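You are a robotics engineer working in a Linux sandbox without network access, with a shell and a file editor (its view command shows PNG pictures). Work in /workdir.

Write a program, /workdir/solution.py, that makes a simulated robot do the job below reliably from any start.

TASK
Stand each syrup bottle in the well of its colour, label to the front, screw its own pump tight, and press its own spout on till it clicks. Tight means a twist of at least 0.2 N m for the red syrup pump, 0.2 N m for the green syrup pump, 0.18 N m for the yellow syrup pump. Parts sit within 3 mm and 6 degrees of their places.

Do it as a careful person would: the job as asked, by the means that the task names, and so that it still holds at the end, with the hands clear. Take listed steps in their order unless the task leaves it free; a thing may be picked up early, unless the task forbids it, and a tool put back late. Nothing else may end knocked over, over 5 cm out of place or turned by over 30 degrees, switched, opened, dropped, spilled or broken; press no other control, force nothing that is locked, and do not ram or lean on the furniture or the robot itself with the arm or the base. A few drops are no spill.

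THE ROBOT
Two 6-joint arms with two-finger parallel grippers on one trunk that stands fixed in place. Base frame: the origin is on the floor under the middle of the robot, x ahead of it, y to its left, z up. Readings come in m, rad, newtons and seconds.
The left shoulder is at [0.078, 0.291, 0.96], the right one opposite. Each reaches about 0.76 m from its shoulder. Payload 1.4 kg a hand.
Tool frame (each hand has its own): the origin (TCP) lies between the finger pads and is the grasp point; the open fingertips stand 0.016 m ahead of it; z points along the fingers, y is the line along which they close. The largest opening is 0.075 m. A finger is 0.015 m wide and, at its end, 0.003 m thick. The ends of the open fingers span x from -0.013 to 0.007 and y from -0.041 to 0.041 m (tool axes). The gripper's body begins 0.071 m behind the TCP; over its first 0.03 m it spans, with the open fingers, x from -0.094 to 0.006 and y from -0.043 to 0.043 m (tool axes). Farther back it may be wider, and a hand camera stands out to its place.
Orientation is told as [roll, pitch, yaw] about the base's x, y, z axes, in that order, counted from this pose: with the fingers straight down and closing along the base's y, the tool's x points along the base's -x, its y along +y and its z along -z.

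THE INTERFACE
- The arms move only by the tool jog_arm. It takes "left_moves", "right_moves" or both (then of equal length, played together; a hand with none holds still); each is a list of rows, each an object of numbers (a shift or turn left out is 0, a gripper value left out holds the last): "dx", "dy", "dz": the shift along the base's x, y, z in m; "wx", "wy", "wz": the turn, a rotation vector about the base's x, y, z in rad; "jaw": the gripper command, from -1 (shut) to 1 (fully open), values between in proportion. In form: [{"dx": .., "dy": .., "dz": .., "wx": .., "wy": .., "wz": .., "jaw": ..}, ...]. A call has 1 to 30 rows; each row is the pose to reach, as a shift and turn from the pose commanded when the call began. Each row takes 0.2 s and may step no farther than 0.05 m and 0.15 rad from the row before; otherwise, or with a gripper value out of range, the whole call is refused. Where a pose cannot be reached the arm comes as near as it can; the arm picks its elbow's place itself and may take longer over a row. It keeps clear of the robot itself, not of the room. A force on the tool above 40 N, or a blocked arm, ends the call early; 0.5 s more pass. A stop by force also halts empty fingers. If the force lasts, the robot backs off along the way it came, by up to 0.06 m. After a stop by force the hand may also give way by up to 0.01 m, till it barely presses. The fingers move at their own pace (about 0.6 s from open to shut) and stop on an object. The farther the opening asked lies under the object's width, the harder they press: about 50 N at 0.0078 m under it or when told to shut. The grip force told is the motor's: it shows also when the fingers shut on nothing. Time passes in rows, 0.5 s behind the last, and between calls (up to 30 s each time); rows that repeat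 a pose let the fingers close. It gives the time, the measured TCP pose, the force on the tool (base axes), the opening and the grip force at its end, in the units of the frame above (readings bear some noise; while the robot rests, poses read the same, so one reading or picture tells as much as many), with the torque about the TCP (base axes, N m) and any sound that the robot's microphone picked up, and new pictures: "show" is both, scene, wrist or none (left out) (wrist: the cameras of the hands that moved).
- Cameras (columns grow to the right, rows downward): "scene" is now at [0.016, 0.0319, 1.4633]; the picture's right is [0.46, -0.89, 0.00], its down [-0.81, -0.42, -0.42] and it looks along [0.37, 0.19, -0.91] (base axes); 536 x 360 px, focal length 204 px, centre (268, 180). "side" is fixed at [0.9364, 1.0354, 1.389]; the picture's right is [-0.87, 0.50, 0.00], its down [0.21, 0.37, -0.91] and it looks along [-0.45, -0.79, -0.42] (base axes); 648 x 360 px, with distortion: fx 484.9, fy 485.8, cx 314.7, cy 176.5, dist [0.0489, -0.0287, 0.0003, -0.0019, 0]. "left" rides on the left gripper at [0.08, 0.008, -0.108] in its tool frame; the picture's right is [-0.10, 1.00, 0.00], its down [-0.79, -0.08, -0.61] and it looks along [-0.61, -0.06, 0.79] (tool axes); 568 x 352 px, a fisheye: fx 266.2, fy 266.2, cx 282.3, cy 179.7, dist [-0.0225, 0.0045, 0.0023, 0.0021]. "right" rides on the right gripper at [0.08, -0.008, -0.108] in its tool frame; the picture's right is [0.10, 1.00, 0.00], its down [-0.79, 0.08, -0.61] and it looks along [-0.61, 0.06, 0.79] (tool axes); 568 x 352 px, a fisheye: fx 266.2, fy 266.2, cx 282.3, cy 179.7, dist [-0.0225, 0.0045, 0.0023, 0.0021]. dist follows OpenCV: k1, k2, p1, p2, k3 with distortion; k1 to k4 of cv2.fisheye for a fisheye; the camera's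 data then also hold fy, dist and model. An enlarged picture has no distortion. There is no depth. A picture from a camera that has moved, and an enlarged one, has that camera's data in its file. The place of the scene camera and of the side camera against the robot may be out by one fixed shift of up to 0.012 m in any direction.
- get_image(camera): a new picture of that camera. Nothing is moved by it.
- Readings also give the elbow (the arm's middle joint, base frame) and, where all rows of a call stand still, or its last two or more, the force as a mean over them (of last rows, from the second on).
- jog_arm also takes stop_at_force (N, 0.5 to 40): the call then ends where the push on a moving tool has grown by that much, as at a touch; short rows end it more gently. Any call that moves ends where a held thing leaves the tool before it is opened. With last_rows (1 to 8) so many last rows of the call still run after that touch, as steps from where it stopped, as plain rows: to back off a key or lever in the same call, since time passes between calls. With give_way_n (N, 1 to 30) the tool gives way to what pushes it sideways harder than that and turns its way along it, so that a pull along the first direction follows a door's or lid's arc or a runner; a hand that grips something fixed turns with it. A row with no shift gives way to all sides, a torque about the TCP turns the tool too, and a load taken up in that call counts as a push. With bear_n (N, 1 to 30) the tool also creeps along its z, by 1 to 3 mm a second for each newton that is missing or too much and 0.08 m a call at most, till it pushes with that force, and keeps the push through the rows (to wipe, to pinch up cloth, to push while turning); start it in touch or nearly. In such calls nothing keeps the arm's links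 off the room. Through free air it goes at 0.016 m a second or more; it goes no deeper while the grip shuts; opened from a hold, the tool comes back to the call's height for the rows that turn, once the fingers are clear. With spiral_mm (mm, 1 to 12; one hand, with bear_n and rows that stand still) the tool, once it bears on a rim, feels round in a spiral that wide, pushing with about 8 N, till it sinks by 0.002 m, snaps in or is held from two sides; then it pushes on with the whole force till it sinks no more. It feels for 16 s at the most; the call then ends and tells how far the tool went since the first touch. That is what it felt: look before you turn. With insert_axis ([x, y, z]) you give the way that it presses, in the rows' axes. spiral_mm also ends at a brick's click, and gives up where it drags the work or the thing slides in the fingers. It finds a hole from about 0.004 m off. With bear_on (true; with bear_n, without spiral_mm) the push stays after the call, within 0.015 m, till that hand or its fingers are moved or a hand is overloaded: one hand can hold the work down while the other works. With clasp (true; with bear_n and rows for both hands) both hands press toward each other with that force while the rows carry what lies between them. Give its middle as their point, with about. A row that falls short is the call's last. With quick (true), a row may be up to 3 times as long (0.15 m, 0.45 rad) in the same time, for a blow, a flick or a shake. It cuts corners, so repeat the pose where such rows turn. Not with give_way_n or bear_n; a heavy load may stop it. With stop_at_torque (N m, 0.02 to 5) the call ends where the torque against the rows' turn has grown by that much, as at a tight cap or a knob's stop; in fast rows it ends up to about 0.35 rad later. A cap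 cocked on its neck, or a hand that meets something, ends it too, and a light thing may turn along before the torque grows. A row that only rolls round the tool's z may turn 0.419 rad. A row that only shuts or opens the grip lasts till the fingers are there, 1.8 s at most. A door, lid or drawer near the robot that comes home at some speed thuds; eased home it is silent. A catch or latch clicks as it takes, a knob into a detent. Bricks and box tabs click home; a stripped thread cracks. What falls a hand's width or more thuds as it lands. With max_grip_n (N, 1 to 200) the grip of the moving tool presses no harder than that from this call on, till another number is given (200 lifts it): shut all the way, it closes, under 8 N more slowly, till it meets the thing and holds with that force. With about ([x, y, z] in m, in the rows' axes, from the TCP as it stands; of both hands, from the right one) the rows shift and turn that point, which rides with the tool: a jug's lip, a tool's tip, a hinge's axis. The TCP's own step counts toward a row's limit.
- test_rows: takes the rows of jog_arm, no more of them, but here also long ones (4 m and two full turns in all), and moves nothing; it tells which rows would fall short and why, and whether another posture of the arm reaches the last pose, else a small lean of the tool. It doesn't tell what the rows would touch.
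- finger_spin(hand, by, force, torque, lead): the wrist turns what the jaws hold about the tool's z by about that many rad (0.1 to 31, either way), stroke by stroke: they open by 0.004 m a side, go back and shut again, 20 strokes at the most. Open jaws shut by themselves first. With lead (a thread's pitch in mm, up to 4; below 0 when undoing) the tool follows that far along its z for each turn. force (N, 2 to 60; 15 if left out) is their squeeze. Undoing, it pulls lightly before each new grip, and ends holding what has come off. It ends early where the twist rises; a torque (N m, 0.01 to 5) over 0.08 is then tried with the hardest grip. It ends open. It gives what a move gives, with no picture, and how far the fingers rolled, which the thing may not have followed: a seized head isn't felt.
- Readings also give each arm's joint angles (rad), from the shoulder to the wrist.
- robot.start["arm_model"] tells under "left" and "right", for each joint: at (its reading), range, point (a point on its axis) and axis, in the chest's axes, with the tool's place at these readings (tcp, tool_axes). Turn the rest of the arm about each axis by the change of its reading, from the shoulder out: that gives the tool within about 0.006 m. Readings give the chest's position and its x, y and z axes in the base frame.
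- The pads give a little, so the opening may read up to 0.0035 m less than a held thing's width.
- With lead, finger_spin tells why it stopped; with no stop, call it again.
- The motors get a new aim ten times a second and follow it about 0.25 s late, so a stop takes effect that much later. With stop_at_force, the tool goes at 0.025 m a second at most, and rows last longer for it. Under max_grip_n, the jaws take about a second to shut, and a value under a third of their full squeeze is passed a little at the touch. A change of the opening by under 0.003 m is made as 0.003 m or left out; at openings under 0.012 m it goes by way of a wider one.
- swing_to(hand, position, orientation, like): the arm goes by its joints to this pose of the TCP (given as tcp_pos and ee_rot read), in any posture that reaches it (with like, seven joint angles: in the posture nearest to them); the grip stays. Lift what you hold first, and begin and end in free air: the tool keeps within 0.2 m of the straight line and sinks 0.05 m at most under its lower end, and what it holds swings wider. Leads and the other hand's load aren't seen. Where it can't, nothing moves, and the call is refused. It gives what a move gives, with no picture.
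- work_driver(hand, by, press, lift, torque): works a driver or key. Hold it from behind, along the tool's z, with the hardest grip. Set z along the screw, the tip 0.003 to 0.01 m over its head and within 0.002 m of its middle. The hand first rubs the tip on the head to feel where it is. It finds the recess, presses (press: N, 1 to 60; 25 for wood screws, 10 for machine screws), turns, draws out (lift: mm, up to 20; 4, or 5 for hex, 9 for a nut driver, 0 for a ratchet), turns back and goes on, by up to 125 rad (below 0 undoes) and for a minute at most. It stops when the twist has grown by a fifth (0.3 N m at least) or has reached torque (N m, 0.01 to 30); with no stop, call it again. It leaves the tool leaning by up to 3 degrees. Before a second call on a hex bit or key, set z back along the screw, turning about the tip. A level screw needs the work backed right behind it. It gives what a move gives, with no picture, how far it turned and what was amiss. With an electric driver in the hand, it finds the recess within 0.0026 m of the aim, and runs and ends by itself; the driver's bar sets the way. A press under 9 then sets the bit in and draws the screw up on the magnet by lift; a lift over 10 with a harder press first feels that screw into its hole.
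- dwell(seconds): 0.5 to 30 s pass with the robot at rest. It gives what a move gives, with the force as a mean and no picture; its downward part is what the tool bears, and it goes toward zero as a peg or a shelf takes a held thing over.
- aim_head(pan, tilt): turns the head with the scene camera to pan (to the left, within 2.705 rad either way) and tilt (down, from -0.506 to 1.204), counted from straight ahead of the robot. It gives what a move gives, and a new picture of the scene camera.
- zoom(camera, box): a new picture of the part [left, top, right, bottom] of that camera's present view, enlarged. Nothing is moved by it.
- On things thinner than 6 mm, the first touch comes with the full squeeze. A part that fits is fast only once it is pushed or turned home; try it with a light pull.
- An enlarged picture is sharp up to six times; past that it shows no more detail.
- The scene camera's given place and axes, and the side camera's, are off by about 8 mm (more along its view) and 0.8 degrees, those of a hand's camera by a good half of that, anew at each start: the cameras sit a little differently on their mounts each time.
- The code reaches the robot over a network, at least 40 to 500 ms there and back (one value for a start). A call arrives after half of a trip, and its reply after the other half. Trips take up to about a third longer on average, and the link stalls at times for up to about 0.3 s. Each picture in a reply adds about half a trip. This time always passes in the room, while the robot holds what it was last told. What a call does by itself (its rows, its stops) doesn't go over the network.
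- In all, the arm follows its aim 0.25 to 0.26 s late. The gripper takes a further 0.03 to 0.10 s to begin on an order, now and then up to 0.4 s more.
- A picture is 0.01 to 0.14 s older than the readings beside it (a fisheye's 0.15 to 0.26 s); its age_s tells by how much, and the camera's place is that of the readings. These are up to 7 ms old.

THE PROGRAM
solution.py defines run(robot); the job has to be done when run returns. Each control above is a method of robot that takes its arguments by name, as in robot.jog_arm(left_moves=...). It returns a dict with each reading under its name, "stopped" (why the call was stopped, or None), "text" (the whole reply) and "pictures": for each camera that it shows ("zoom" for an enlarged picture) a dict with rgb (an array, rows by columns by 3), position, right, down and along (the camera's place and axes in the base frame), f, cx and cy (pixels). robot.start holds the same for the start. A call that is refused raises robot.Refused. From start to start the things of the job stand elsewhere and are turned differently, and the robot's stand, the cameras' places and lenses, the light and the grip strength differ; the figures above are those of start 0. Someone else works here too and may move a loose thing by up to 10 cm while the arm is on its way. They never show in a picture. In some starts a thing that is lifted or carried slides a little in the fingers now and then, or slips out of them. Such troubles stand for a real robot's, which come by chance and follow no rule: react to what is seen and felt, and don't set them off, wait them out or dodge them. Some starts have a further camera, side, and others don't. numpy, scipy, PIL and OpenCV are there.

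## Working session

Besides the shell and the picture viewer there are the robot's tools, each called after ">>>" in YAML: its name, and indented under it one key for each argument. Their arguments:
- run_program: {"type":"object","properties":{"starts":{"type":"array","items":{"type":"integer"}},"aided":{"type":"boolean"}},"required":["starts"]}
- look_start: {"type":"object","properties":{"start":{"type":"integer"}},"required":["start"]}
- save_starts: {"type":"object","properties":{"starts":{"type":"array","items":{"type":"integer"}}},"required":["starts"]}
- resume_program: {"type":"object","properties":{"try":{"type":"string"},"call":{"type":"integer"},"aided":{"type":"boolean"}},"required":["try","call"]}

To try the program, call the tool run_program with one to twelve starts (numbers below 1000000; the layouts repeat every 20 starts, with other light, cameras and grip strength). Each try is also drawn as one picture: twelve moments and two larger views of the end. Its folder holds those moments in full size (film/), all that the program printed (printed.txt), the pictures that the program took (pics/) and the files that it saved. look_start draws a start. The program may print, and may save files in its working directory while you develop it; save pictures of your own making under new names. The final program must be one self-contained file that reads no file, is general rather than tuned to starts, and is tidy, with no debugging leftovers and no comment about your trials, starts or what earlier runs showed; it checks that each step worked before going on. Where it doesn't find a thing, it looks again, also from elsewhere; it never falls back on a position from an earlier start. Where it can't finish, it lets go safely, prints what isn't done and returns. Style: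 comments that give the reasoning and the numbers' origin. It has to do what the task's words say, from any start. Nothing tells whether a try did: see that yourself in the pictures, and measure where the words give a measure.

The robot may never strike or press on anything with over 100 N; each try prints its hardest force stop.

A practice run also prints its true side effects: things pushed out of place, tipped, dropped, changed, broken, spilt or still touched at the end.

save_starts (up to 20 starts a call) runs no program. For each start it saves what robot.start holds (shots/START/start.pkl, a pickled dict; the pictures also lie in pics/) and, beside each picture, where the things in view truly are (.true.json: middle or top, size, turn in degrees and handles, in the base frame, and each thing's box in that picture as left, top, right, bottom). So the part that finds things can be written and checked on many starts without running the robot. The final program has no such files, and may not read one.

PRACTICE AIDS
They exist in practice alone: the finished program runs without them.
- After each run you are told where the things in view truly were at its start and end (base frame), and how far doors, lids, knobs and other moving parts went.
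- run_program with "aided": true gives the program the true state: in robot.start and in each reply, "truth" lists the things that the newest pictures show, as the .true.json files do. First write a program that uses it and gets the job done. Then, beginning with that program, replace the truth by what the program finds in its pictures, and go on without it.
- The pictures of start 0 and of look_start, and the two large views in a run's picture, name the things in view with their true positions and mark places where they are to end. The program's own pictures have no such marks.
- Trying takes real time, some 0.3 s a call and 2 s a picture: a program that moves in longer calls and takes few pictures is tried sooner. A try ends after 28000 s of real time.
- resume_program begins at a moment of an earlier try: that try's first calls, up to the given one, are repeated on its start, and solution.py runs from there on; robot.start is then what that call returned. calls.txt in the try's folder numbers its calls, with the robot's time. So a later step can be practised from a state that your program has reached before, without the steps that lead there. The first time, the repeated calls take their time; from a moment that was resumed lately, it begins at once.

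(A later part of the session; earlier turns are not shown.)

View /workdir/tmp/scenes0.png

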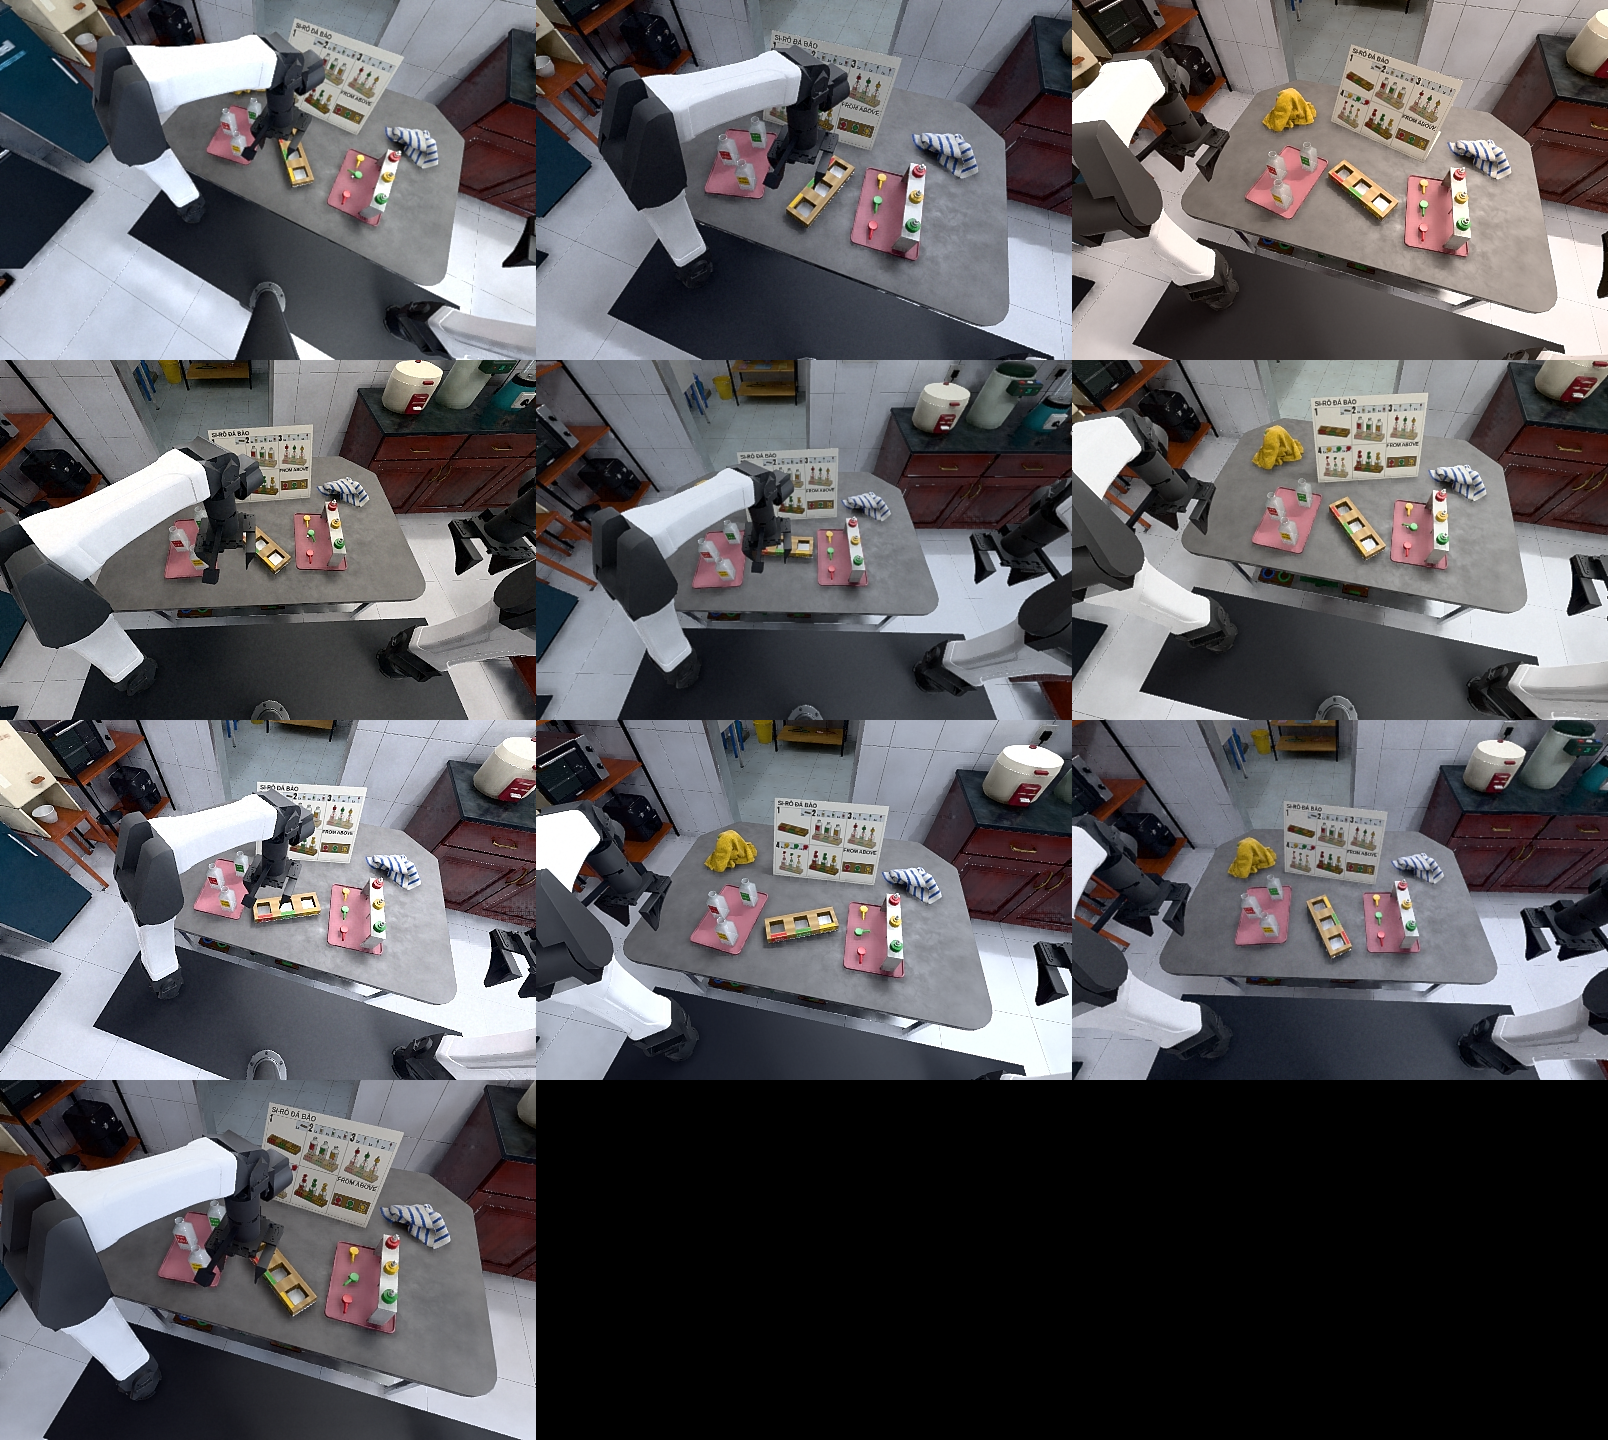

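```bash
cd /workdir; cat > dev/summ2.py <<'E'
import pickle,json,glob,sys
import numpy as np
for s in range(20):
    th={}
    for f in glob.glob(f'shots/{s}/pics/*.true.json'):
        for t in json.load(open(f))['things']: th[t['name']]=t
    def f(n):
        if n not in th: return '   ---   '
        t=th[n]; return '%.2f,%.2f,%d'%(t['centre'][0],t['centre'][1],t['yaw'])
    print(s,'stand',f('syrup stand'),'| B',*[f(c+' syrup bottle') for c in('red','green','yellow')],'| P',*[f(c+' syrup pump') for c in('red','green','yellow')],'| S',*[f(c+' pump spout') for c in('red','green','yellow')], {tuple(t['size'])+tuple(t['foot_top_z']) for t in th.values()}.__len__(), [n for n in th if 'syrup' not in n and 'spout' not in n])
E
python3 dev/summ2.py
```

```text
0 stand 0.44,0.13,-140 | B 0.44,0.42,-83 0.53,0.36,-83 0.36,0.33,-83 | P 0.53,-0.19,-90 0.36,-0.19,-90 0.45,-0.19,-90 | S 0.36,-0.11,-90 0.47,-0.11,173 0.53,-0.11,-90 6 []
1 stand 0.42,0.12,162 | B 0.43,0.45,-77 0.53,0.39,-77 0.37,0.35,-77 | P 0.52,-0.13,-87 0.35,-0.14,-87 0.43,-0.14,-87 | S 0.34,-0.06,-87 0.43,-0.05,-87 0.51,-0.05,-87 6 []
2 stand 0.49,0.07,-119 | B 0.48,0.37,-101 0.55,0.27,-101 0.38,0.31,-101 | P 0.57,-0.22,-86 0.40,-0.24,-86 0.48,-0.23,-86 | S 0.39,-0.15,-86 0.47,-0.14,-86 0.56,-0.14,-86 6 []
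3 stand 0.48,0.01,-139 | B 0.49,0.32,-87 0.58,0.24,-87 0.41,0.23,-87 | P 0.59,-0.27,-94 0.42,-0.26,-94 0.50,-0.26,-94 | S 0.42,-0.17,-94 0.52,-0.20,-77 0.59,-0.18,-94 5 []
4 stand 0.52,0.10,-93 | B 0.47,0.39,-86 0.56,0.32,-86 0.39,0.31,-86 | P 0.57,-0.18,-90 0.40,-0.18,-90 0.48,-0.18,-90 | S 0.40,-0.09,-90 0.48,-0.09,-90 0.57,-0.09,-90 6 []
5 stand 0.50,0.04,-138 | B 0.51,0.34,-93 0.59,0.25,-93 0.42,0.26,-93 | P 0.62,-0.23,-89 0.45,-0.23,-89 0.54,-0.23,-89 | S 0.45,-0.14,-89 0.55,-0.15,170 0.62,-0.14,-89 5 []
6 stand 0.44,0.07,-65 | B 0.47,0.36,-88 0.56,0.29,-88 0.39,0.28,-88 | P 0.57,-0.23,-86 0.41,-0.24,-86 0.49,-0.23,-86 | S 0.40,-0.16,-86 0.48,-0.15,-86 0.57,-0.14,-86 6 []
7 stand 0.48,0.12,-67 | B 0.48,0.42,-96 0.56,0.33,-96 0.39,0.35,-96 | P 0.58,-0.18,-90 0.41,-0.18,-90 0.49,-0.18,-90 | S 0.40,-0.10,-90 0.49,-0.10,19 0.57,-0.10,-90 6 []
8 stand 0.45,0.07,26 | B 0.49,0.36,-85 0.59,0.29,-85 0.42,0.28,-85 | P 0.57,-0.21,-88 0.40,-0.22,-88 0.48,-0.21,-88 | S 0.39,-0.13,-88 0.48,-0.13,-88 0.56,-0.13,-88 6 []
9 stand 0.44,0.11,-131 | B 0.47,0.42,-86 0.57,0.35,-86 0.40,0.34,-86 | P 0.57,-0.18,-90 0.40,-0.18,-90 0.48,-0.18,-90 | S 0.40,-0.09,-90 0.48,-0.10,-128 0.57,-0.09,-90 6 []
10 stand 0.45,0.16,-87 | B 0.42,0.47,-97 0.50,0.38,-97 0.33,0.40,-97 | P 0.53,-0.14,-93 0.36,-0.13,-93 0.44,-0.13,-93 | S 0.36,-0.04,-93 0.44,-0.05,-93 0.53,-0.05,-93 6 []
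11 stand 0.39,0.15,0 | B 0.45,0.40,-86 0.54,0.33,-86 0.37,0.32,-86 | P 0.53,-0.19,-93 0.36,-0.18,-93 0.44,-0.18,-93 | S 0.36,-0.09,-93 0.45,-0.10,149 0.53,-0.10,-93 6 []
12 stand 0.48,0.17,-113 | B 0.43,0.46,-90 0.52,0.38,-90 0.35,0.38,-90 | P 0.54,-0.13,-87 0.36,-0.14,-87 0.45,-0.13,-87 | S 0.36,-0.05,-87 0.44,-0.05,-87 0.53,-0.05,-87 7 []
13 stand 0.48,0.06,-150 | B 0.49,0.36,-104 0.55,0.27,-104 0.39,0.30,-104 | P 0.57,-0.23,-95 0.40,-0.21,-95 0.49,-0.22,-95 | S 0.41,-0.13,-95 0.49,-0.14,-95 0.58,-0.14,-95 6 []
14 stand 0.50,0.17,-100 | B 0.47,0.46,-175 0.55,0.39,-86 0.38,0.38,-86 | P 0.58,-0.12,-87 0.41,-0.13,-87 0.50,-0.13,-87 | S 0.41,-0.05,-87 0.50,-0.05,72 0.58,-0.04,-87 6 []
15 stand 0.43,0.07,29 | B 0.47,0.37,-95 0.55,0.28,-95 0.38,0.30,-95 | P 0.59,-0.21,-84 0.42,-0.23,-84 0.50,-0.22,-84 | S 0.41,-0.15,-84 0.49,-0.14,-84 0.58,-0.13,-84 6 []
16 stand 0.48,0.06,-120 | B 0.50,0.35,-95 0.58,0.26,-95 0.41,0.28,-95 | P 0.57,-0.24,-89 0.40,-0.24,-89 0.49,-0.24,-89 | S 0.40,-0.16,-89 0.48,-0.16,-89 0.57,-0.15,-89 6 []
17 stand 0.43,0.08,35 | B 0.48,0.37,-93 0.56,0.28,-93 0.39,0.29,-93 | P 0.57,-0.19,-75 0.41,-0.23,-75 0.49,-0.21,-75 | S 0.38,-0.15,-75 0.46,-0.13,-75 0.54,-0.11,-75 6 []
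18 stand 0.48,0.06,148 | B 0.49,0.35,-94 0.57,0.27,-94 0.41,0.28,-94 | P 0.58,-0.22,-93 0.41,-0.21,-93 0.50,-0.22,-93 | S 0.41,-0.13,-93 0.50,-0.13,-93 0.58,-0.14,-93 6 []
19 stand 0.52,0.07,-139 | B 0.48,0.36,-99 0.55,0.27,-99 0.39,0.29,-99 | P 0.58,-0.24,-92 0.41,-0.23,-92 0.49,-0.24,-92 | S 0.41,-0.15,-92 0.49,-0.15,-92 0.58,-0.15,-92 6 []
```

```bash
cd /workdir; cat > solution.py <<'E'
import numpy as np, pickle
from PIL import Image
def run(robot):
    s=robot.start
    print([k for k in s])
    print(s.get('truth'))
    def z(cam,box,name):
        r=robot.zoom(camera=cam,box=box)
        p=r['pictures']['zoom']
        Image.fromarray(p['rgb']).save(name+'.png')
        print(name,p['rgb'].shape,{k:v for k,v in p.items() if k!='rgb'}, r['text'])
    z('scene',[225,75,365,170],'card')
    z('scene',[230,85,300,130],'card1')
    z('scene',[290,85,360,130],'card2')
    z('scene',[230,120,300,165],'card3')
    z('scene',[290,120,360,165],'card4')
    z('scene',[220,175,310,235],'stand')
    z('scene',[150,160,250,240],'bottles')
    z('scene',[300,165,400,260],'pumps')
    z('side',[190,140,330,230],'sidepumps')
    z('side',[260,190,420,330],'sidebot')
E
```

```text
(no output)
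```

>>> run_program:
  starts: [7]
  aided: true

```text
start 7: the program ran to its end; ended at 2 s after 10 calls; force stops 0; side effects: none; picture: runs/003_start7/film.png
truly, at the start (base frame, m): syrup stand middle [0.481, 0.117, 0.749], turned -67.0 degrees; red syrup bottle middle [0.479, 0.419, 0.794], turned -96.0 degrees; green syrup bottle middle [0.555, 0.331, 0.794], turned -96.0 degrees; yellow syrup bottle middle [0.386, 0.348, 0.794], turned -96.0 degrees; red syrup pump middle [0.577, -0.18, 0.807], turned -90.0 degrees; red pump spout middle [0.404, -0.097, 0.745], turned -90.0 degrees; green syrup pump middle [0.407, -0.181, 0.807], turned -90.0 degrees; green pump spout middle [0.494, -0.097, 0.745], turned 19.0 degrees; yellow syrup pump middle [0.492, -0.18, 0.807], turned -90.0 degrees; yellow pump spout middle [0.574, -0.096, 0.745], turned -90.0 degrees; syrup bottle tray middle [0.475, 0.379, 0.735], turned -96.0 degrees; syrup pump tray middle [0.492, -0.138, 0.781], turned -90.0 degrees
truly, at the end (base frame, m): syrup stand middle [0.481, 0.117, 0.749], turned -67.0 degrees; red syrup bottle middle [0.479, 0.419, 0.794], turned -96.0 degrees; green syrup bottle middle [0.555, 0.331, 0.794], turned -96.0 degrees; yellow syrup bottle middle [0.386, 0.348, 0.794], turned -96.0 degrees; red syrup pump middle [0.577, -0.18, 0.807], turned -90.0 degrees; red pump spout middle [0.404, -0.097, 0.745], turned -90.0 degrees; green syrup pump middle [0.407, -0.181, 0.807], turned -90.0 degrees; green pump spout middle [0.494, -0.097, 0.745], turned 19.0 degrees; yellow syrup pump middle [0.492, -0.18, 0.807], turned -90.0 degrees; yellow pump spout middle [0.574, -0.096, 0.745], turned -90.0 degrees; syrup bottle tray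 middle [0.475, 0.379, 0.735], turned -96.0 degrees; syrup pump tray middle [0.492, -0.138, 0.781], turned -90.0 degrees
3, 'cx': 291.0, 'cy': 735.1, 'age_s': 0.09} 7.66 times; it has an f, cx and cy of its own
card2 (360, 536, 3) {'position': array([0.0407, 0.0172, 1.4811]), 'right': array([ 0.1948, -0.9808,  0.    ]), 'down': array([-0.7774, -0.1544, -0.6098]), 'along': array([ 0.5981,  0.1188, -0.7925]), 'f': 1865.3, 'cx': -168.5, 'cy': 735.1, 'age_s': 0.09} 7.66 times; it has an f, cx and cy of its own
card3 (360, 536, 3) {'position': array([0.0407, 0.0172, 1.4811]), 'right': array([ 0.1948, -0.9808,  0.    ]), 'down': array([-0.7774, -0.1544, -0.6098]), 'along': array([ 0.5981,  0.1188, -0.7925]), 'f': 1865.3, 'cx': 291.0, 'cy': 467.1, 'age_s': 0.09} 7.66 times; it has an f, cx and cy of its own
card4 (360, 536, 3) {'position': array([0.0407, 0.0172, 1.4811]), 'right': array([ 0.1948, -0.9808,  0.    ]), 'down': array([-0.7774, -0.1544, -0.6098]), 'along': array([ 0.5981,  0.1188, -0.7925]), 'f': 1865.3, 'cx': -168.5, 'cy': 467.1, 'age_s': 0.114} 7.66 times; it has an f, cx and cy of its own
stand (360, 536, 3) {'position': array([0.0407, 0.0172, 1.4811]), 'right': array([ 0.1948, -0.9808,  0.    ]), 'down': array([-0.7774, -0.1544, -0.6098]), 'along': array([ 0.5981,  0.1188, -0.7925]), 'f': 1450.8, 'cx': 285.9, 'cy': 31.1, 'age_s': 0.094} 5.96 times; it has an f, cx and cy of its own
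bottles (360, 536, 3) {'position': array([0.0407, 0.0172, 1.4811]), 'right': array([ 0.1948, -0.9808,  0.    ]), 'down': array([-0.7774, -0.1544, -0.6098]), 'along': array([ 0.5981,  0.1188, -0.7925]), 'f': 1096.2, 'cx': 574.0, 'cy': 90.0, 'age_s': 0.104} 4.50 times; it has an f, cx and cy of its own
pumps (360, 536, 3) {'position': array([0.0407, 0.0172, 1.4811]), 'right': array([ 0.1948, -0.9808,  0.    ]), 'down': array([-0.7774, -0.1544, -0.6098]), 'along': array([ 0.5981,  0.1188, -0.7925]), 'f': 923.1, 'cx': -42.7, 'cy': 56.8, 'age_s': 0.104} 3.79 times; it has an f, cx and cy of its own
sidepumps (359, 648, 3) {'position': array([0.2791, 0.8946, 1.0895]), 'right': array([-0.9755, -0.2198,  0.    ]), 'down': array([-0.0546,  0.2423, -0.9687]), 'along': array([ 0.2129, -0.945 , -0.2483]), 'f': 1939.9, 'cx': 541.6, 'cy': 145.8, 'age_s': 0.1} 4.00 times; it has an f, cx and cy of its own
sidebot (359, 648, 3) {'position': array([0.2791, 0.8946, 1.0895]), 'right': array([-0.9755, -0.2198,  0.    ]), 'down': array([-0.0546,  0.2423, -0.9687]), 'along': array([ 0.2129, -0.945 , -0.2483]), 'f': 1252.9, 'cx': 258.6, 'cy': -34.8, 'age_s': 0.084} 2.58 times; it has an f, cx and cy of its own
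```

```bash
cd /workdir; ls runs/003_start7 runs/003_start7/*/; head -c 3000 runs/003_start7/printed.txt; cd runs/003_start7;  python3 -c "
from PIL import Image
import glob
n=['card','card1','card2','card3','card4','stand','bottles','pumps']
W=Image.new('RGB',(536*3,360*3))
for i,a in enumerate(n):
    f=glob.glob('**/'+a+'.png',recursive=True)[0]
    W.paste(Image.open(f),((i%3)*536,(i//3)*360))
W.save('/workdir/tmp/a.png')
"
```

```text
runs/003_start7:
bottles.png
calls.txt
card.png
card1.png
card2.png
card3.png
card4.png
film
film.png
pics
printed.txt
pumps.png
sidebot.png
sidepumps.png
solution.py
stand.png

runs/003_start7/film/:
00_0s.png
01_0s.png
02_0s.png
03_0s.png
04_0s.png
05_0s.png
06_2s.png
07_2s.png
08_2s.png
09_2s.png
10_2s.png
11_2s.png

runs/003_start7/pics/:
000_left.json
000_left.png
000_right.json
000_right.png
000_scene.json
000_scene.png
000_side.json
000_side.png
001_zoom.json
001_zoom.png
002_zoom.json
002_zoom.png
003_zoom.json
003_zoom.png
004_zoom.json
004_zoom.png
005_zoom.json
005_zoom.png
006_zoom.json
006_zoom.png
007_zoom.json
007_zoom.png
008_zoom.json
008_zoom.png
009_zoom.json
009_zoom.png
010_zoom.json
010_zoom.png
['stopped', 'text', 'time_s', 'left_tcp_pos', 'left_ee_rot', 'left_force', 'left_ft_torque', 'left_grip_width', 'left_gripper_force', 'left_joint angles', 'left_elbow', 'right_tcp_pos', 'right_ee_rot', 'right_force', 'right_ft_torque', 'right_grip_width', 'right_gripper_force', 'right_joint angles', 'right_elbow', 'chest position', 'chest axes', 'head pan, tilt', 'truth', 'pictures', 'arm_model']
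[{'name': 'syrup stand', 'centre': [0.481, 0.117, 0.749], 'size': [0.25, 0.084, 0.037], 'yaw': -67.0, 'tilt': 0, 'foot_top_z': [0.73, 0.767]}, {'name': 'red syrup bottle', 'centre': [0.479, 0.419, 0.794], 'size': [0.048, 0.048, 0.12], 'yaw': -96.0, 'tilt': 0, 'foot_top_z': [0.734, 0.854]}, {'name': 'green syrup bottle', 'centre': [0.555, 0.331, 0.794], 'size': [0.048, 0.048, 0.12], 'yaw': -96.0, 'tilt': 0, 'foot_top_z': [0.734, 0.854]}, {'name': 'yellow syrup bottle', 'centre': [0.386, 0.348, 0.794], 'size': [0.048, 0.048, 0.12], 'yaw': -96.0, 'tilt': 0, 'foot_top_z': [0.734, 0.854]}, {'name': 'red syrup pump', 'centre': [0.577, -0.18, 0.807], 'size': [0.034, 0.034, 0.139], 'yaw': -90.0, 'tilt': 0, 'foot_top_z': [0.738, 0.877]}, {'name': 'red pump spout', 'centre': [0.404, -0.097, 0.745], 'size': [0.028, 0.057, 0.022], 'yaw': -90.0, 'tilt': 0, 'foot_top_z': [0.734, 0.755]}, {'name': 'green syrup pump', 'centre': [0.407, -0.181, 0.807], 'size': [0.034, 0.034, 0.139], 'yaw': -90.0, 'tilt': 0, 'foot_top_z': [0.738, 0.877]}, {'name': 'green pump spout', 'centre': [0.494, -0.097, 0.745], 'size': [0.028, 0.057, 0.022], 'yaw': 19.0, 'tilt': 0, 'foot_top_z': [0.734, 0.755]}, {'name': 'yellow syrup pump', 'centre': [0.492, -0.18, 0.807], 'size': [0.034, 0.034, 0.139], 'yaw': -90.0, 'tilt': 0, 'foot_top_z': [0.738, 0.877]}, {'name': 'yellow pump spout', 'centre': [0.574, -0.096, 0.745], 'size': [0.028, 0.057, 0.022], 'yaw': -90.0, 'tilt': 0, 'foot_top_z': [0.734, 0.755]}, {'name': 'syrup bottle tray', 'centre': [0.475, 0.379, 0.735], 'size': [0.19, 0.27, 0.011], 'yaw': -96.0, 'tilt': 0, 'foot_top_z': [0.73, 0.741]}, {'name': 'syrup pump tray', 'centre': [0.492, -0.138, 0.781], 'size': [0.19, 0.27, 0.103], 'yaw': -90.0, 'tilt': 0, 'foot_top_z': [0.73, 0.833]}]
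card (360, 536, 3) {'position': array([0.0407, 0.0172, 1.4811]), 'right': array([ 0.1948, -0.9808,  0.    ]), 'down': array([-0.7774, -0.1544, -0.6098]), 'along': array([ 0.5981,  0.1188, -0.7925]), 'f': 923.1, 'cx': 165.7, 'cy': 397.9, 'age_s': 0.09} 3.79 times; it has an f, cx and cy of its own
card1 (360, 536, 3) {'position': array([0.0407, 0.0172, 1.4811]), 'right': array([ 0.1948, -0.9808,  0.    ]), 'down': array([-0.7774, -0.1544, -0.6098]), 'along': array([ 0.5981,  0.1188, -0.7925]), 'f': 1865.3, 'cx': 291.0, 'cy': 735.1, 'age_s': 0.09} 7.66 times; it has an f, cx and cy of its own
card2 (360, 536, 3) {'position': array([0.0407, 0.0172, 1.4811]), 'right': array([ 0.1948, -0.9808,  0.    ]), 'down': array([-0.7774, -0.1544, -0.6098]), 'along': array([ 0.5981,  0.1188, -0.7925]), 'f': 1865.3, 'cx': -16
```

View /workdir/tmp/a.png

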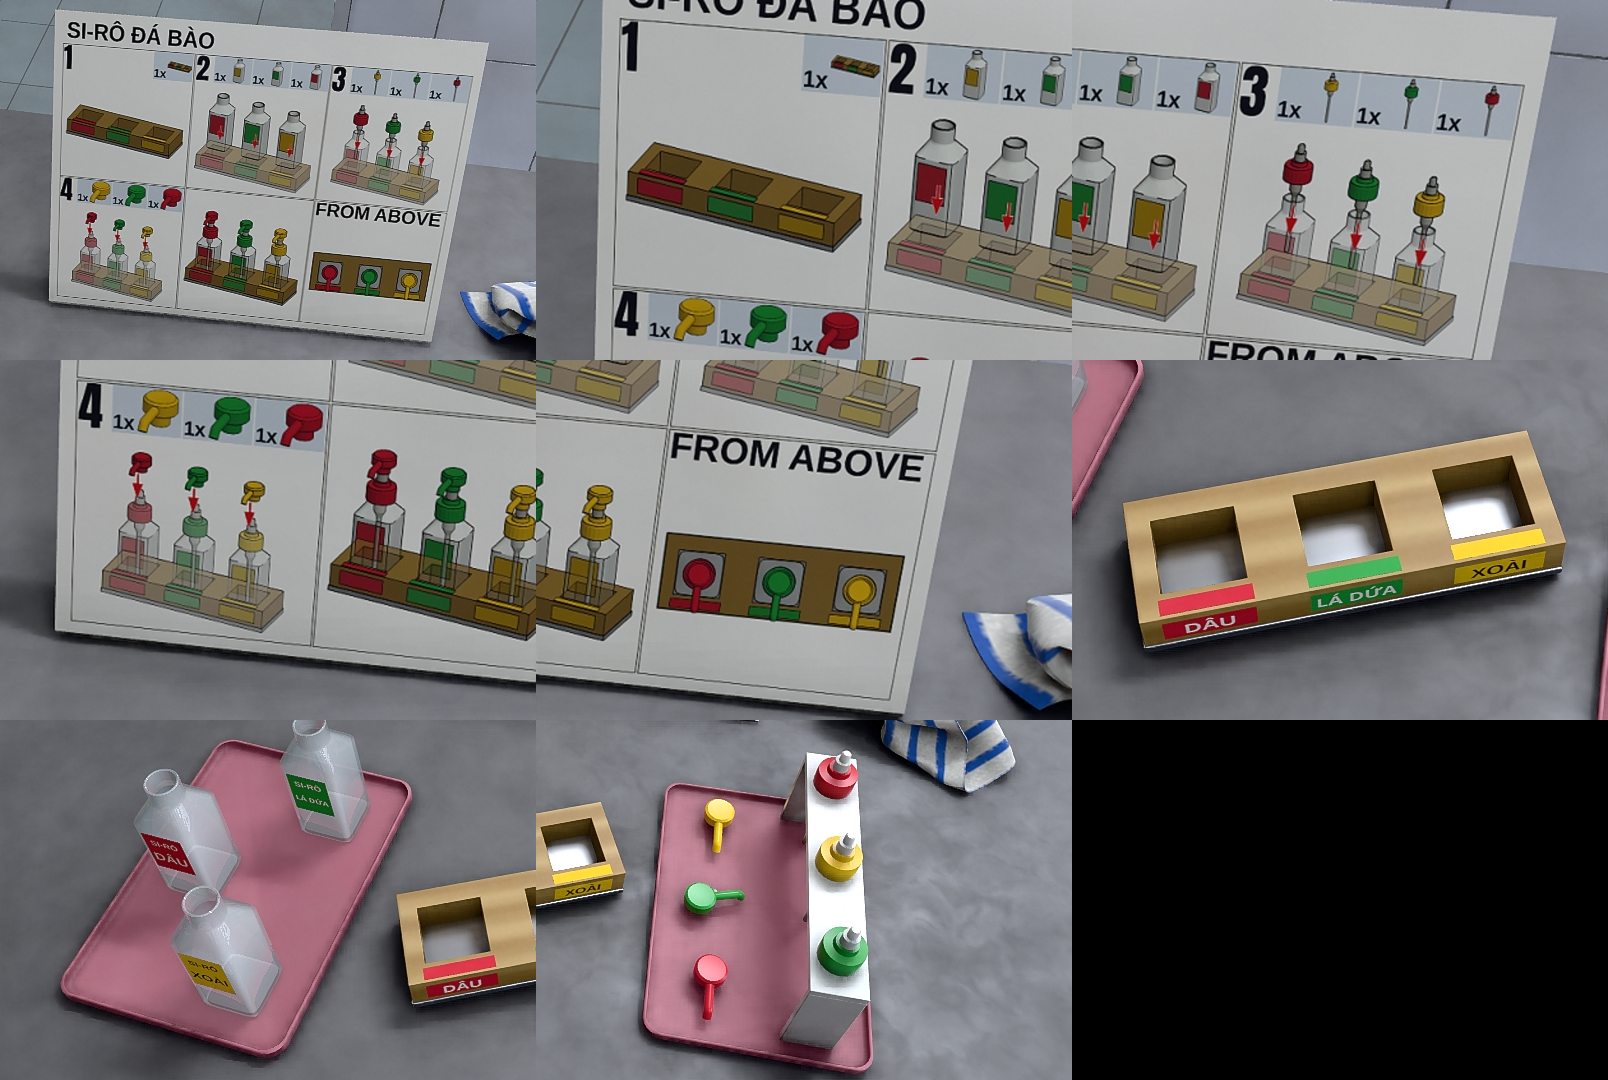

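View /workdir/runs/003_start7/film.png

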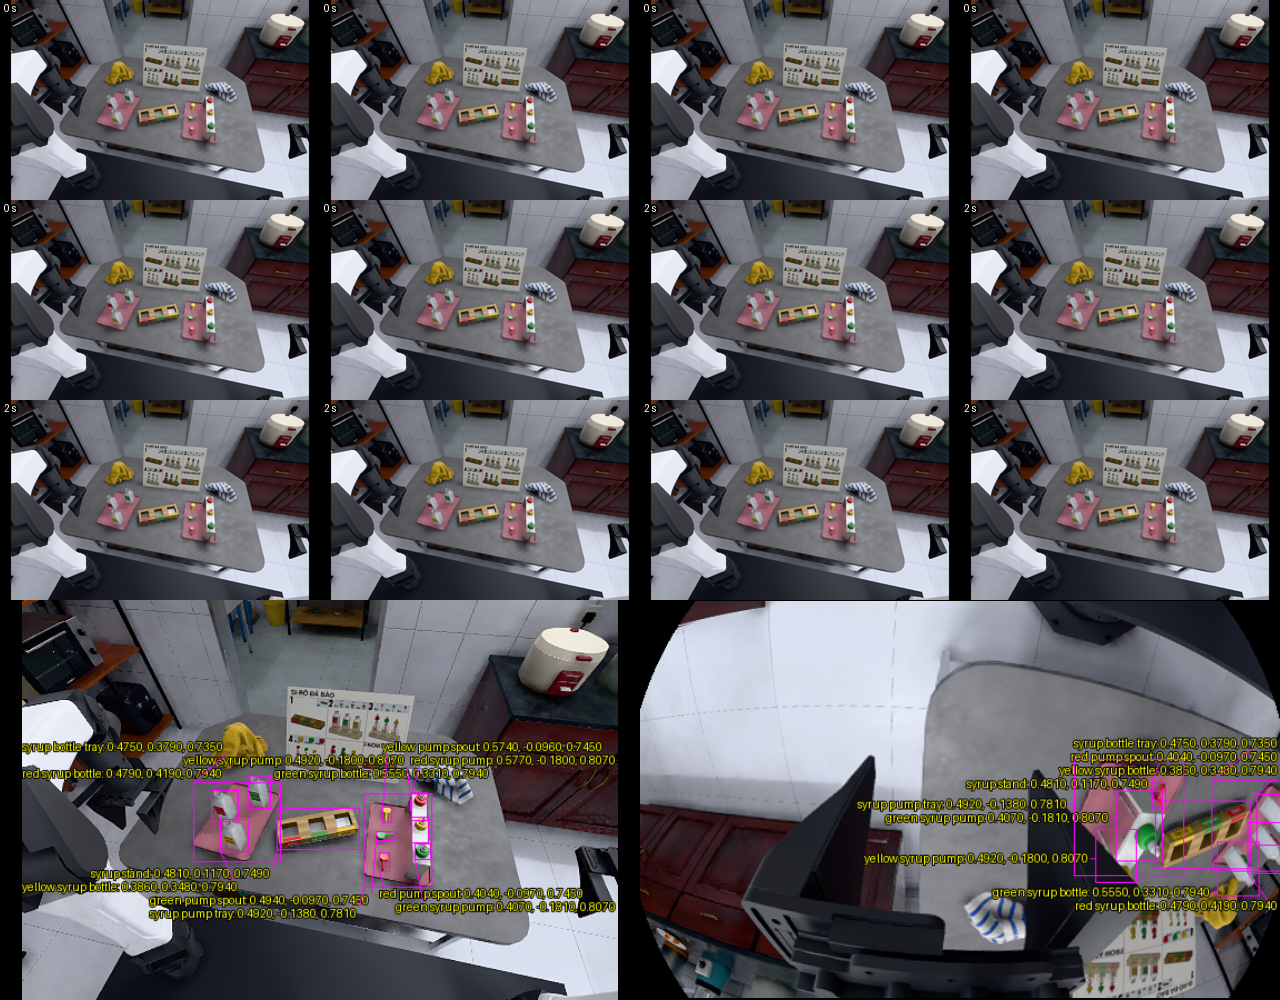

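```bash
cd /workdir; cat runs/003_start7/calls.txt; sed -n '/start 12/,/start 13/p' tmp/summ.txt; python3 -c "
import pickle
for s in range(20):
    st=pickle.load(open(f'shots/{s}/start.pkl','rb'))
    p=st['pictures']
    print(s,p['scene']['position'],p['side']['position'],p['side']['f'],p['side']['rgb'].shape,p['left']['f'],p['left']['cx'],p['left']['dist'],p['right']['f'], st['arm_model']['left']['point'][0])
"
```

```text
1 0.1 s zoom
2 0.3 s zoom
3 0.5 s zoom
4 0.7 s zoom
5 0.9 s zoom
6 1.1 s zoom
7 1.4 s zoom
8 1.6 s zoom
9 1.8 s zoom
10 2.0 s zoom
== start 12 cams ['scene', 'right', 'left', 'side'] head [0.349, 1.021] chest [0.0001, -0.0001, 0.9599] L [0.3394, 0.2034, 0.9781] R [0.3123, -0.1177, 0.9784] scene f 211.7 (360, 536, 3) 266.2 (352, 568, 3)
   green pump spout       [0.443, -0.05, 0.745] [0.028, 0.057, 0.022] -87.0 0 [0.734, 0.755] 
   green syrup bottle     [0.52, 0.375, 0.794] [0.048, 0.048, 0.12] -90.0 0 [0.734, 0.854] 
   green syrup pump       [0.365, -0.138, 0.807] [0.034, 0.034, 0.139] -87.0 0 [0.738, 0.877] 
   red pump spout         [0.358, -0.054, 0.745] [0.028, 0.057, 0.022] -87.0 0 [0.734, 0.755] 
   red syrup bottle       [0.435, 0.455, 0.794] [0.048, 0.048, 0.12] -90.0 0 [0.734, 0.854] 
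   red syrup pump         [0.535, -0.13, 0.807] [0.034, 0.034, 0.139] -87.0 0 [0.738, 0.877] 
   syrup bar leaflet      [0.747, 0.119, 0.863] [0.42, 0.193, 0.265] -97.0 0 [0.73, 0.995] 
   syrup bottle tray      [0.435, 0.415, 0.735] [0.19, 0.27, 0.011] -90.0 0 [0.73, 0.741] 
   syrup pump tray        [0.448, -0.092, 0.781] [0.19, 0.27, 0.103] -87.0 0 [0.73, 0.833] 
   syrup stand            [0.48, 0.168, 0.749] [0.25, 0.084, 0.037] -113.0 0 [0.73, 0.767] 
   yellow pump spout      [0.528, -0.046, 0.745] [0.028, 0.057, 0.022] -87.0 0 [0.734, 0.755] 
   yellow syrup bottle    [0.35, 0.375, 0.794] [0.048, 0.048, 0.12] -90.0 0 [0.734, 0.854] 
   yellow syrup pump      [0.45, -0.134, 0.807] [0.034, 0.034, 0.139] -87.0 0 [0.738, 0.877] 
== start 13 cams ['scene', 'right', 'left', 'side'] head [0.07, 1.018] chest [0.0001, 0.0001, 0.9601] L [0.3107, 0.122, 0.978] R [0.2426, -0.4781, 0.9765] scene f 231.1 (360, 536, 3) 266.2 (352, 568, 3)
0 [0.016  0.0319 1.4633] [0.9364 1.0354 1.389 ] 484.9 (360, 648, 3) 266.2 282.3 [-0.0225  0.0045  0.0023  0.0021] 266.2 [0.06, 0.3, -0.0409]
1 [0.0281 0.0278 1.4712] [0.0779 0.8616 1.0559] 484.9 (360, 648, 3) 266.2 282.3 [-0.0225  0.0045  0.0023  0.0021] 266.2 [0.06, 0.3, -0.0409]
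2 [0.0355 0.0232 1.4769] [0.2408 1.2113 1.2656] 484.9 (360, 648, 3) 266.2 282.3 [-0.0225  0.0045  0.0023  0.0021] 266.2 [0.06, 0.3, -0.0409]
3 [ 0.0363 -0.0033  1.4744] [0.2193 0.7891 1.0915] 484.9 (360, 648, 3) 266.2 282.3 [-0.0225  0.0045  0.0023  0.0021] 266.2 [0.06, 0.3, -0.0409]
4 [0.0392 0.0026 1.4776] [0.028  0.7764 1.0878] 484.9 (360, 648, 3) 266.2 282.3 [-0.0225  0.0045  0.0023  0.0021] 266.2 [0.06, 0.3, -0.0409]
5 [0.0312 0.0148 1.4707] [ 0.5002 -0.9543  1.1328] 484.9 (360, 648, 3) 266.2 282.3 [-0.0225  0.0045  0.0023  0.0021] 266.2 [0.06, 0.3, -0.0409]
6 [0.0313 0.0224 1.4726] [0.0712 0.761  1.1016] 484.9 (360, 648, 3) 266.2 282.3 [-0.0225  0.0045  0.0023  0.0021] 266.2 [0.06, 0.3, -0.0409]
7 [0.0407 0.0172 1.4811] [0.2791 0.8946 1.0895] 484.9 (360, 648, 3) 266.2 282.3 [-0.0225  0.0045  0.0023  0.0021] 266.2 [0.06, 0.3, -0.0409]
8 [0.0398 0.0023 1.4781] [0.6132 0.8445 1.2071] 461.1 (360, 648, 3) 266.2 282.3 [-0.0225  0.0045  0.0023  0.0021] 266.2 [0.06, 0.3, -0.0409]
9 [0.0333 0.0237 1.4749] [0.3071 0.8759 1.1633] 446.9 (360, 648, 3) 266.2 282.3 [-0.0225  0.0045  0.0023  0.0021] 266.2 [0.06, 0.3, -0.0409]
10 [0.0339 0.0263 1.4762] [0.2444 0.855  1.285 ] 390.2 (360, 648, 3) 266.2 282.3 [-0.0225  0.0045  0.0023  0.0021] 266.2 [0.06, 0.3, -0.0409]
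11 [0.0279 0.0154 1.468 ] [0.2227 0.8367 1.1314] 466.0 (360, 648, 3) 266.2 282.3 [-0.0225  0.0045  0.0023  0.0021] 266.2 [0.06, 0.3, -0.0409]
12 [0.0292 0.0274 1.4721] [-0.1361  1.2058  1.1239] 484.9 (360, 648, 3) 266.2 282.3 [-0.0225  0.0045  0.0023  0.0021] 266.2 [0.06, 0.3, -0.0409]
13 [0.0343 0.0056 1.4725] [-0.0139  0.7284  1.0642] 484.9 (360, 648, 3) 266.2 282.3 [-0.0225  0.0045  0.0023  0.0021] 266.2 [0.06, 0.3, -0.0409]
14 [0.0313 0.0078 1.4699] [-0.0835  1.1566  1.1843] 484.9 (360, 648, 3) 266.2 282.3 [-0.0225  0.0045  0.0023  0.0021] 266.2 [0.06, 0.3, -0.0409]
15 [0.0326 0.0121 1.4716] [0.1975 1.2182 1.1279] 484.9 (360, 648, 3) 266.2 282.3 [-0.0225  0.0045  0.0023  0.0021] 266.2 [0.06, 0.3, -0.0409]
16 [0.0325 0.0259 1.4748] [ 0.2073 -1.2699  1.1877] 484.9 (360, 648, 3) 266.2 282.3 [-0.0225  0.0045  0.0023  0.0021] 266.2 [0.06, 0.3, -0.0409]
17 [0.0325 0.0015 1.4706] [0.597  0.8657 1.117 ] 484.9 (360, 648, 3) 266.2 282.3 [-0.0225  0.0045  0.0023  0.0021] 266.2 [0.06, 0.3, -0.0409]
18 [0.0356 0.0114 1.4745] [-0.0157 -0.9841  1.24  ] 484.9 (360, 648, 3) 266.2 282.3 [-0.0225  0.0045  0.0023  0.0021] 266.2 [0.06, 0.3, -0.0409]
19 [0.031  0.0137 1.4703] [0.4835 0.8788 1.1694] 484.9 (360, 648, 3) 266.2 282.3 [-0.0225  0.0045  0.0023  0.0021] 266.2 [0.06, 0.3, -0.0409]
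```

```bash
cd /workdir; cat > dev/kin.py <<'E'
import numpy as np, pickle, json, glob
from scipy.spatial.transform import Rotation as Rot
R0=np.diag([-1.,1.,-1.])
def rv(v): return Rot.from_rotvec(v).as_matrix()
def hand_rot(az,tilt):
    return rv([0,0,az])@rv([0,-tilt,0])@R0
class Kin:
    def __init__(s,model,chest=(0,0,0.96)):
        k=[0,1,3,4,5,6]
        s.q0=np.array(model['at'])[k]; s.rng=np.array(model['range'])[k]
        s.pt=np.array(model['point'])[k]+chest; s.ax=np.array(model['axis'])[k]; s.ax/=np.linalg.norm(s.ax,axis=1)[:,None]
        s.p0=np.array(model['tcp'])+chest; u,_,v=np.linalg.svd(np.array(model['tool_axes']).T); s.R0=u@v
    def fk(s,q,jac=False):
        R=np.eye(3);t=np.zeros(3);A=[];P=[]
        for i in range(6):
            A.append(R@s.ax[i]);P.append(R@s.pt[i]+t)
            Ri=rv(s.ax[i]*(q[i]-s.q0[i])); t=t+R@(s.pt[i]-Ri@s.pt[i]); R=R@Ri
        p=R@s.p0+t; Rt=R@s.R0
        if not jac: return p,Rt
        A=np.array(A);P=np.array(P)
        return p,Rt,np.vstack([np.cross(A,p-P).T,A.T])
    def ik(s,p,R,q=None):
        q=np.array(s.q0 if q is None else q,float)
        for it in range(60):
            pp,RR,J=s.fk(q,True)
            e=np.r_[p-pp,0.2*Rot.from_matrix(R@RR.T).as_rotvec()]
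            if np.linalg.norm(e)<1e-4: return q
            J[3:]*=0.2
            d=np.linalg.solve(J.T@J+1e-4*np.eye(6),J.T@e)
            q=np.clip(q+d/max(1,np.abs(d).max()/0.4),s.rng[:,0],s.rng[:,1])
        return None
def truth(s):
    th={}
    for f in glob.glob(f'/workdir/shots/{s}/pics/*.true.json'):
        for t in json.load(open(f))['things']: th[t['name']]=t
    return th
E
cat > dev/reach.py <<'E'
from kin import *
st=pickle.load(open('/workdir/shots/0/start.pkl','rb'))
K={h:Kin(st['arm_model'][h]) for h in('left','right')}
k=K['left']
print('max radius from joint1 by z, tilt, rel azimuth')
for z in (0.75,0.80,0.85,0.88,0.93,0.98):
  for tilt in (0,10,20,30,40):
    row=[]
    for az in (0,30,60,90,110):
        best=0;q=None;qq=None
        for r in np.arange(0.35,0.75,0.01):
            q=k.ik(np.array([0.06+r,0.3,z]),hand_rot(np.radians(az),np.radians(tilt)),q)
            if q is None: break
            best=r;qq=q
        row.append('%.2f'%best)
    print(z,tilt,row)
for s in range(20):
    th=truth(s); t=th['syrup stand']; a=np.radians(t['yaw']); c=np.array(t['centre'][:2]); u=np.array([np.cos(a),np.sin(a)])
    d=lambda p,h:np.hypot(p[0]-0.06,p[1]-h*0.3)
    W=[c+u*0.085*i for i in(-1,0,1)]
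    print(s,'wells L',['%.2f'%d(w,1) for w in W],'R',['%.2f'%d(w,-1) for w in W],'bottles L',['%.2f'%d(th[c+' syrup bottle']['centre'],1) for c in('red','green','yellow')],'pumps R',['%.2f'%d(th[c+' syrup pump']['centre'],-1) for c in('red','green','yellow')],'L',['%.2f'%d(th[c+' syrup pump']['centre'],1) for c in('red','green','yellow')])
E
cd dev; python3 reach.py
```

```text
max radius from joint1 by z, tilt, rel azimuth
0.75 0 ['0.49', '0.49', '0.51', '0.53', '0.54']
0.75 10 ['0.53', '0.53', '0.53', '0.53', '0.53']
0.75 20 ['0.57', '0.57', '0.55', '0.53', '0.51']
0.75 30 ['0.61', '0.60', '0.57', '0.52', '0.00']
0.75 40 ['0.65', '0.64', '0.59', '0.52', '0.00']
0.8 0 ['0.48', '0.49', '0.50', '0.52', '0.54']
0.8 10 ['0.52', '0.52', '0.52', '0.52', '0.52']
0.8 20 ['0.57', '0.56', '0.54', '0.52', '0.51']
0.8 30 ['0.61', '0.60', '0.56', '0.52', '0.00']
0.8 40 ['0.65', '0.63', '0.58', '0.51', '0.00']
0.85 0 ['0.47', '0.48', '0.49', '0.51', '0.53']
0.85 10 ['0.51', '0.51', '0.51', '0.51', '0.51']
0.85 20 ['0.56', '0.55', '0.53', '0.51', '0.49']
0.85 30 ['0.60', '0.59', '0.55', '0.51', '0.00']
0.85 40 ['0.64', '0.62', '0.57', '0.50', '0.00']
0.88 0 ['0.46', '0.46', '0.48', '0.50', '0.52']
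0.88 10 ['0.50', '0.50', '0.50', '0.50', '0.50']
0.88 20 ['0.55', '0.54', '0.52', '0.50', '0.47']
0.88 30 ['0.59', '0.58', '0.55', '0.49', '0.00']
0.88 40 ['0.63', '0.62', '0.57', '0.48', '0.00']
0.93 0 ['0.43', '0.43', '0.45', '0.47', '0.49']
0.93 10 ['0.48', '0.48', '0.48', '0.47', '0.46']
0.93 20 ['0.53', '0.52', '0.50', '0.47', '0.43']
0.93 30 ['0.57', '0.56', '0.53', '0.46', '0.00']
0.93 40 ['0.62', '0.60', '0.55', '0.44', '0.00']
0.98 0 ['0.38', '0.38', '0.40', '0.42', '0.44']
0.98 10 ['0.45', '0.45', '0.44', '0.42', '0.40']
0.98 20 ['0.50', '0.50', '0.47', '0.41', '0.00']
0.98 30 ['0.55', '0.54', '0.50', '0.40', '0.00']
0.98 40 ['0.60', '0.58', '0.52', '0.36', '0.00']
0 wells L ['0.46', '0.41', '0.38'] R ['0.66', '0.57', '0.49'] bottles L ['0.40', '0.47', '0.30'] pumps R ['0.48', '0.32', '0.40'] L ['0.68', '0.58', '0.63']
1 wells L ['0.49', '0.40', '0.32'] R ['0.59', '0.55', '0.53'] bottles L ['0.40', '0.48', '0.31'] pumps R ['0.49', '0.33', '0.41'] L ['0.63', '0.53', '0.57']
2 wells L ['0.50', '0.49', '0.50'] R ['0.65', '0.57', '0.49'] bottles L ['0.42', '0.49', '0.32'] pumps R ['0.51', '0.34', '0.43'] L ['0.73', '0.63', '0.68']
3 wells L ['0.54', '0.51', '0.49'] R ['0.61', '0.52', '0.44'] bottles L ['0.43', '0.52', '0.36'] pumps R ['0.53', '0.36', '0.44'] L ['0.78', '0.66', '0.72']
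4 wells L ['0.48', '0.50', '0.53'] R ['0.67', '0.61', '0.55'] bottles L ['0.42', '0.50', '0.33'] pumps R ['0.52', '0.36', '0.44'] L ['0.70', '0.59', '0.64']
5 wells L ['0.54', '0.51', '0.49'] R ['0.65', '0.56', '0.48'] bottles L ['0.45', '0.53', '0.36'] pumps R ['0.57', '0.40', '0.48'] L ['0.77', '0.66', '0.71']
6 wells L ['0.38', '0.45', '0.52'] R ['0.56', '0.53', '0.51'] bottles L ['0.42', '0.50', '0.33'] pumps R ['0.52', '0.35', '0.44'] L ['0.74', '0.64', '0.69']
7 wells L ['0.40', '0.46', '0.52'] R ['0.63', '0.59', '0.57'] bottles L ['0.44', '0.50', '0.33'] pumps R ['0.53', '0.37', '0.45'] L ['0.71', '0.59', '0.65']
8 wells L ['0.41', '0.45', '0.50'] R ['0.45', '0.53', '0.61'] bottles L ['0.44', '0.53', '0.36'] pumps R ['0.51', '0.35', '0.43'] L ['0.72', '0.62', '0.67']
9 wells L ['0.45', '0.42', '0.41'] R ['0.64', '0.56', '0.47'] bottles L ['0.43', '0.51', '0.34'] pumps R ['0.52', '0.36', '0.44'] L ['0.70', '0.59', '0.64']
10 wells L ['0.38', '0.41', '0.45'] R ['0.67', '0.60', '0.54'] bottles L ['0.40', '0.44', '0.29'] pumps R ['0.50', '0.34', '0.42'] L ['0.64', '0.52', '0.58']
11 wells L ['0.29', '0.36', '0.44'] R ['0.51', '0.55', '0.61'] bottles L ['0.40', '0.48', '0.31'] pumps R ['0.48', '0.32', '0.40'] L ['0.68', '0.56', '0.62']
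12 wells L ['0.46', '0.44', '0.44'] R ['0.71', '0.63', '0.55'] bottles L ['0.41', '0.47', '0.30'] pumps R ['0.50', '0.35', '0.42'] L ['0.64', '0.53', '0.58']
13 wells L ['0.53', '0.48', '0.45'] R ['0.63', '0.55', '0.46'] bottles L ['0.43', '0.49', '0.33'] pumps R ['0.52', '0.36', '0.44'] L ['0.74', '0.62', '0.67']
14 wells L ['0.45', '0.46', '0.47'] R ['0.72', '0.64', '0.57'] bottles L ['0.45', '0.50', '0.33'] pumps R ['0.55', '0.39', '0.47'] L ['0.67', '0.56', '0.61']
15 wells L ['0.41', '0.44', '0.49'] R ['0.44', '0.52', '0.60'] bottles L ['0.42', '0.49', '0.32'] pumps R ['0.54', '0.37', '0.45'] L ['0.74', '0.64', '0.68']
16 wells L ['0.49', '0.48', '0.49'] R ['0.63', '0.55', '0.47'] bottles L ['0.44', '0.52', '0.35'] pumps R ['0.52', '0.35', '0.43'] L ['0.74', '0.64', '0.69']
17 wells L ['0.40', '0.43', '0.48'] R ['0.45', '0.54', '0.62'] bottles L ['0.42', '0.50', '0.33'] pumps R ['0.52', '0.35', '0.44'] L ['0.71', '0.63', '0.67']
18 wells L ['0.57', '0.49', '0.40'] R ['0.59', '0.55', '0.54'] bottles L ['0.44', '0.52', '0.35'] pumps R ['0.53', '0.36', '0.44'] L ['0.74', '0.62', '0.68']
19 wells L ['0.55', '0.52', '0.49'] R ['0.67', '0.59', '0.50'] bottles L ['0.42', '0.49', '0.33'] pumps R ['0.52', '0.35', '0.44'] L ['0.75', '0.63', '0.69']
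```

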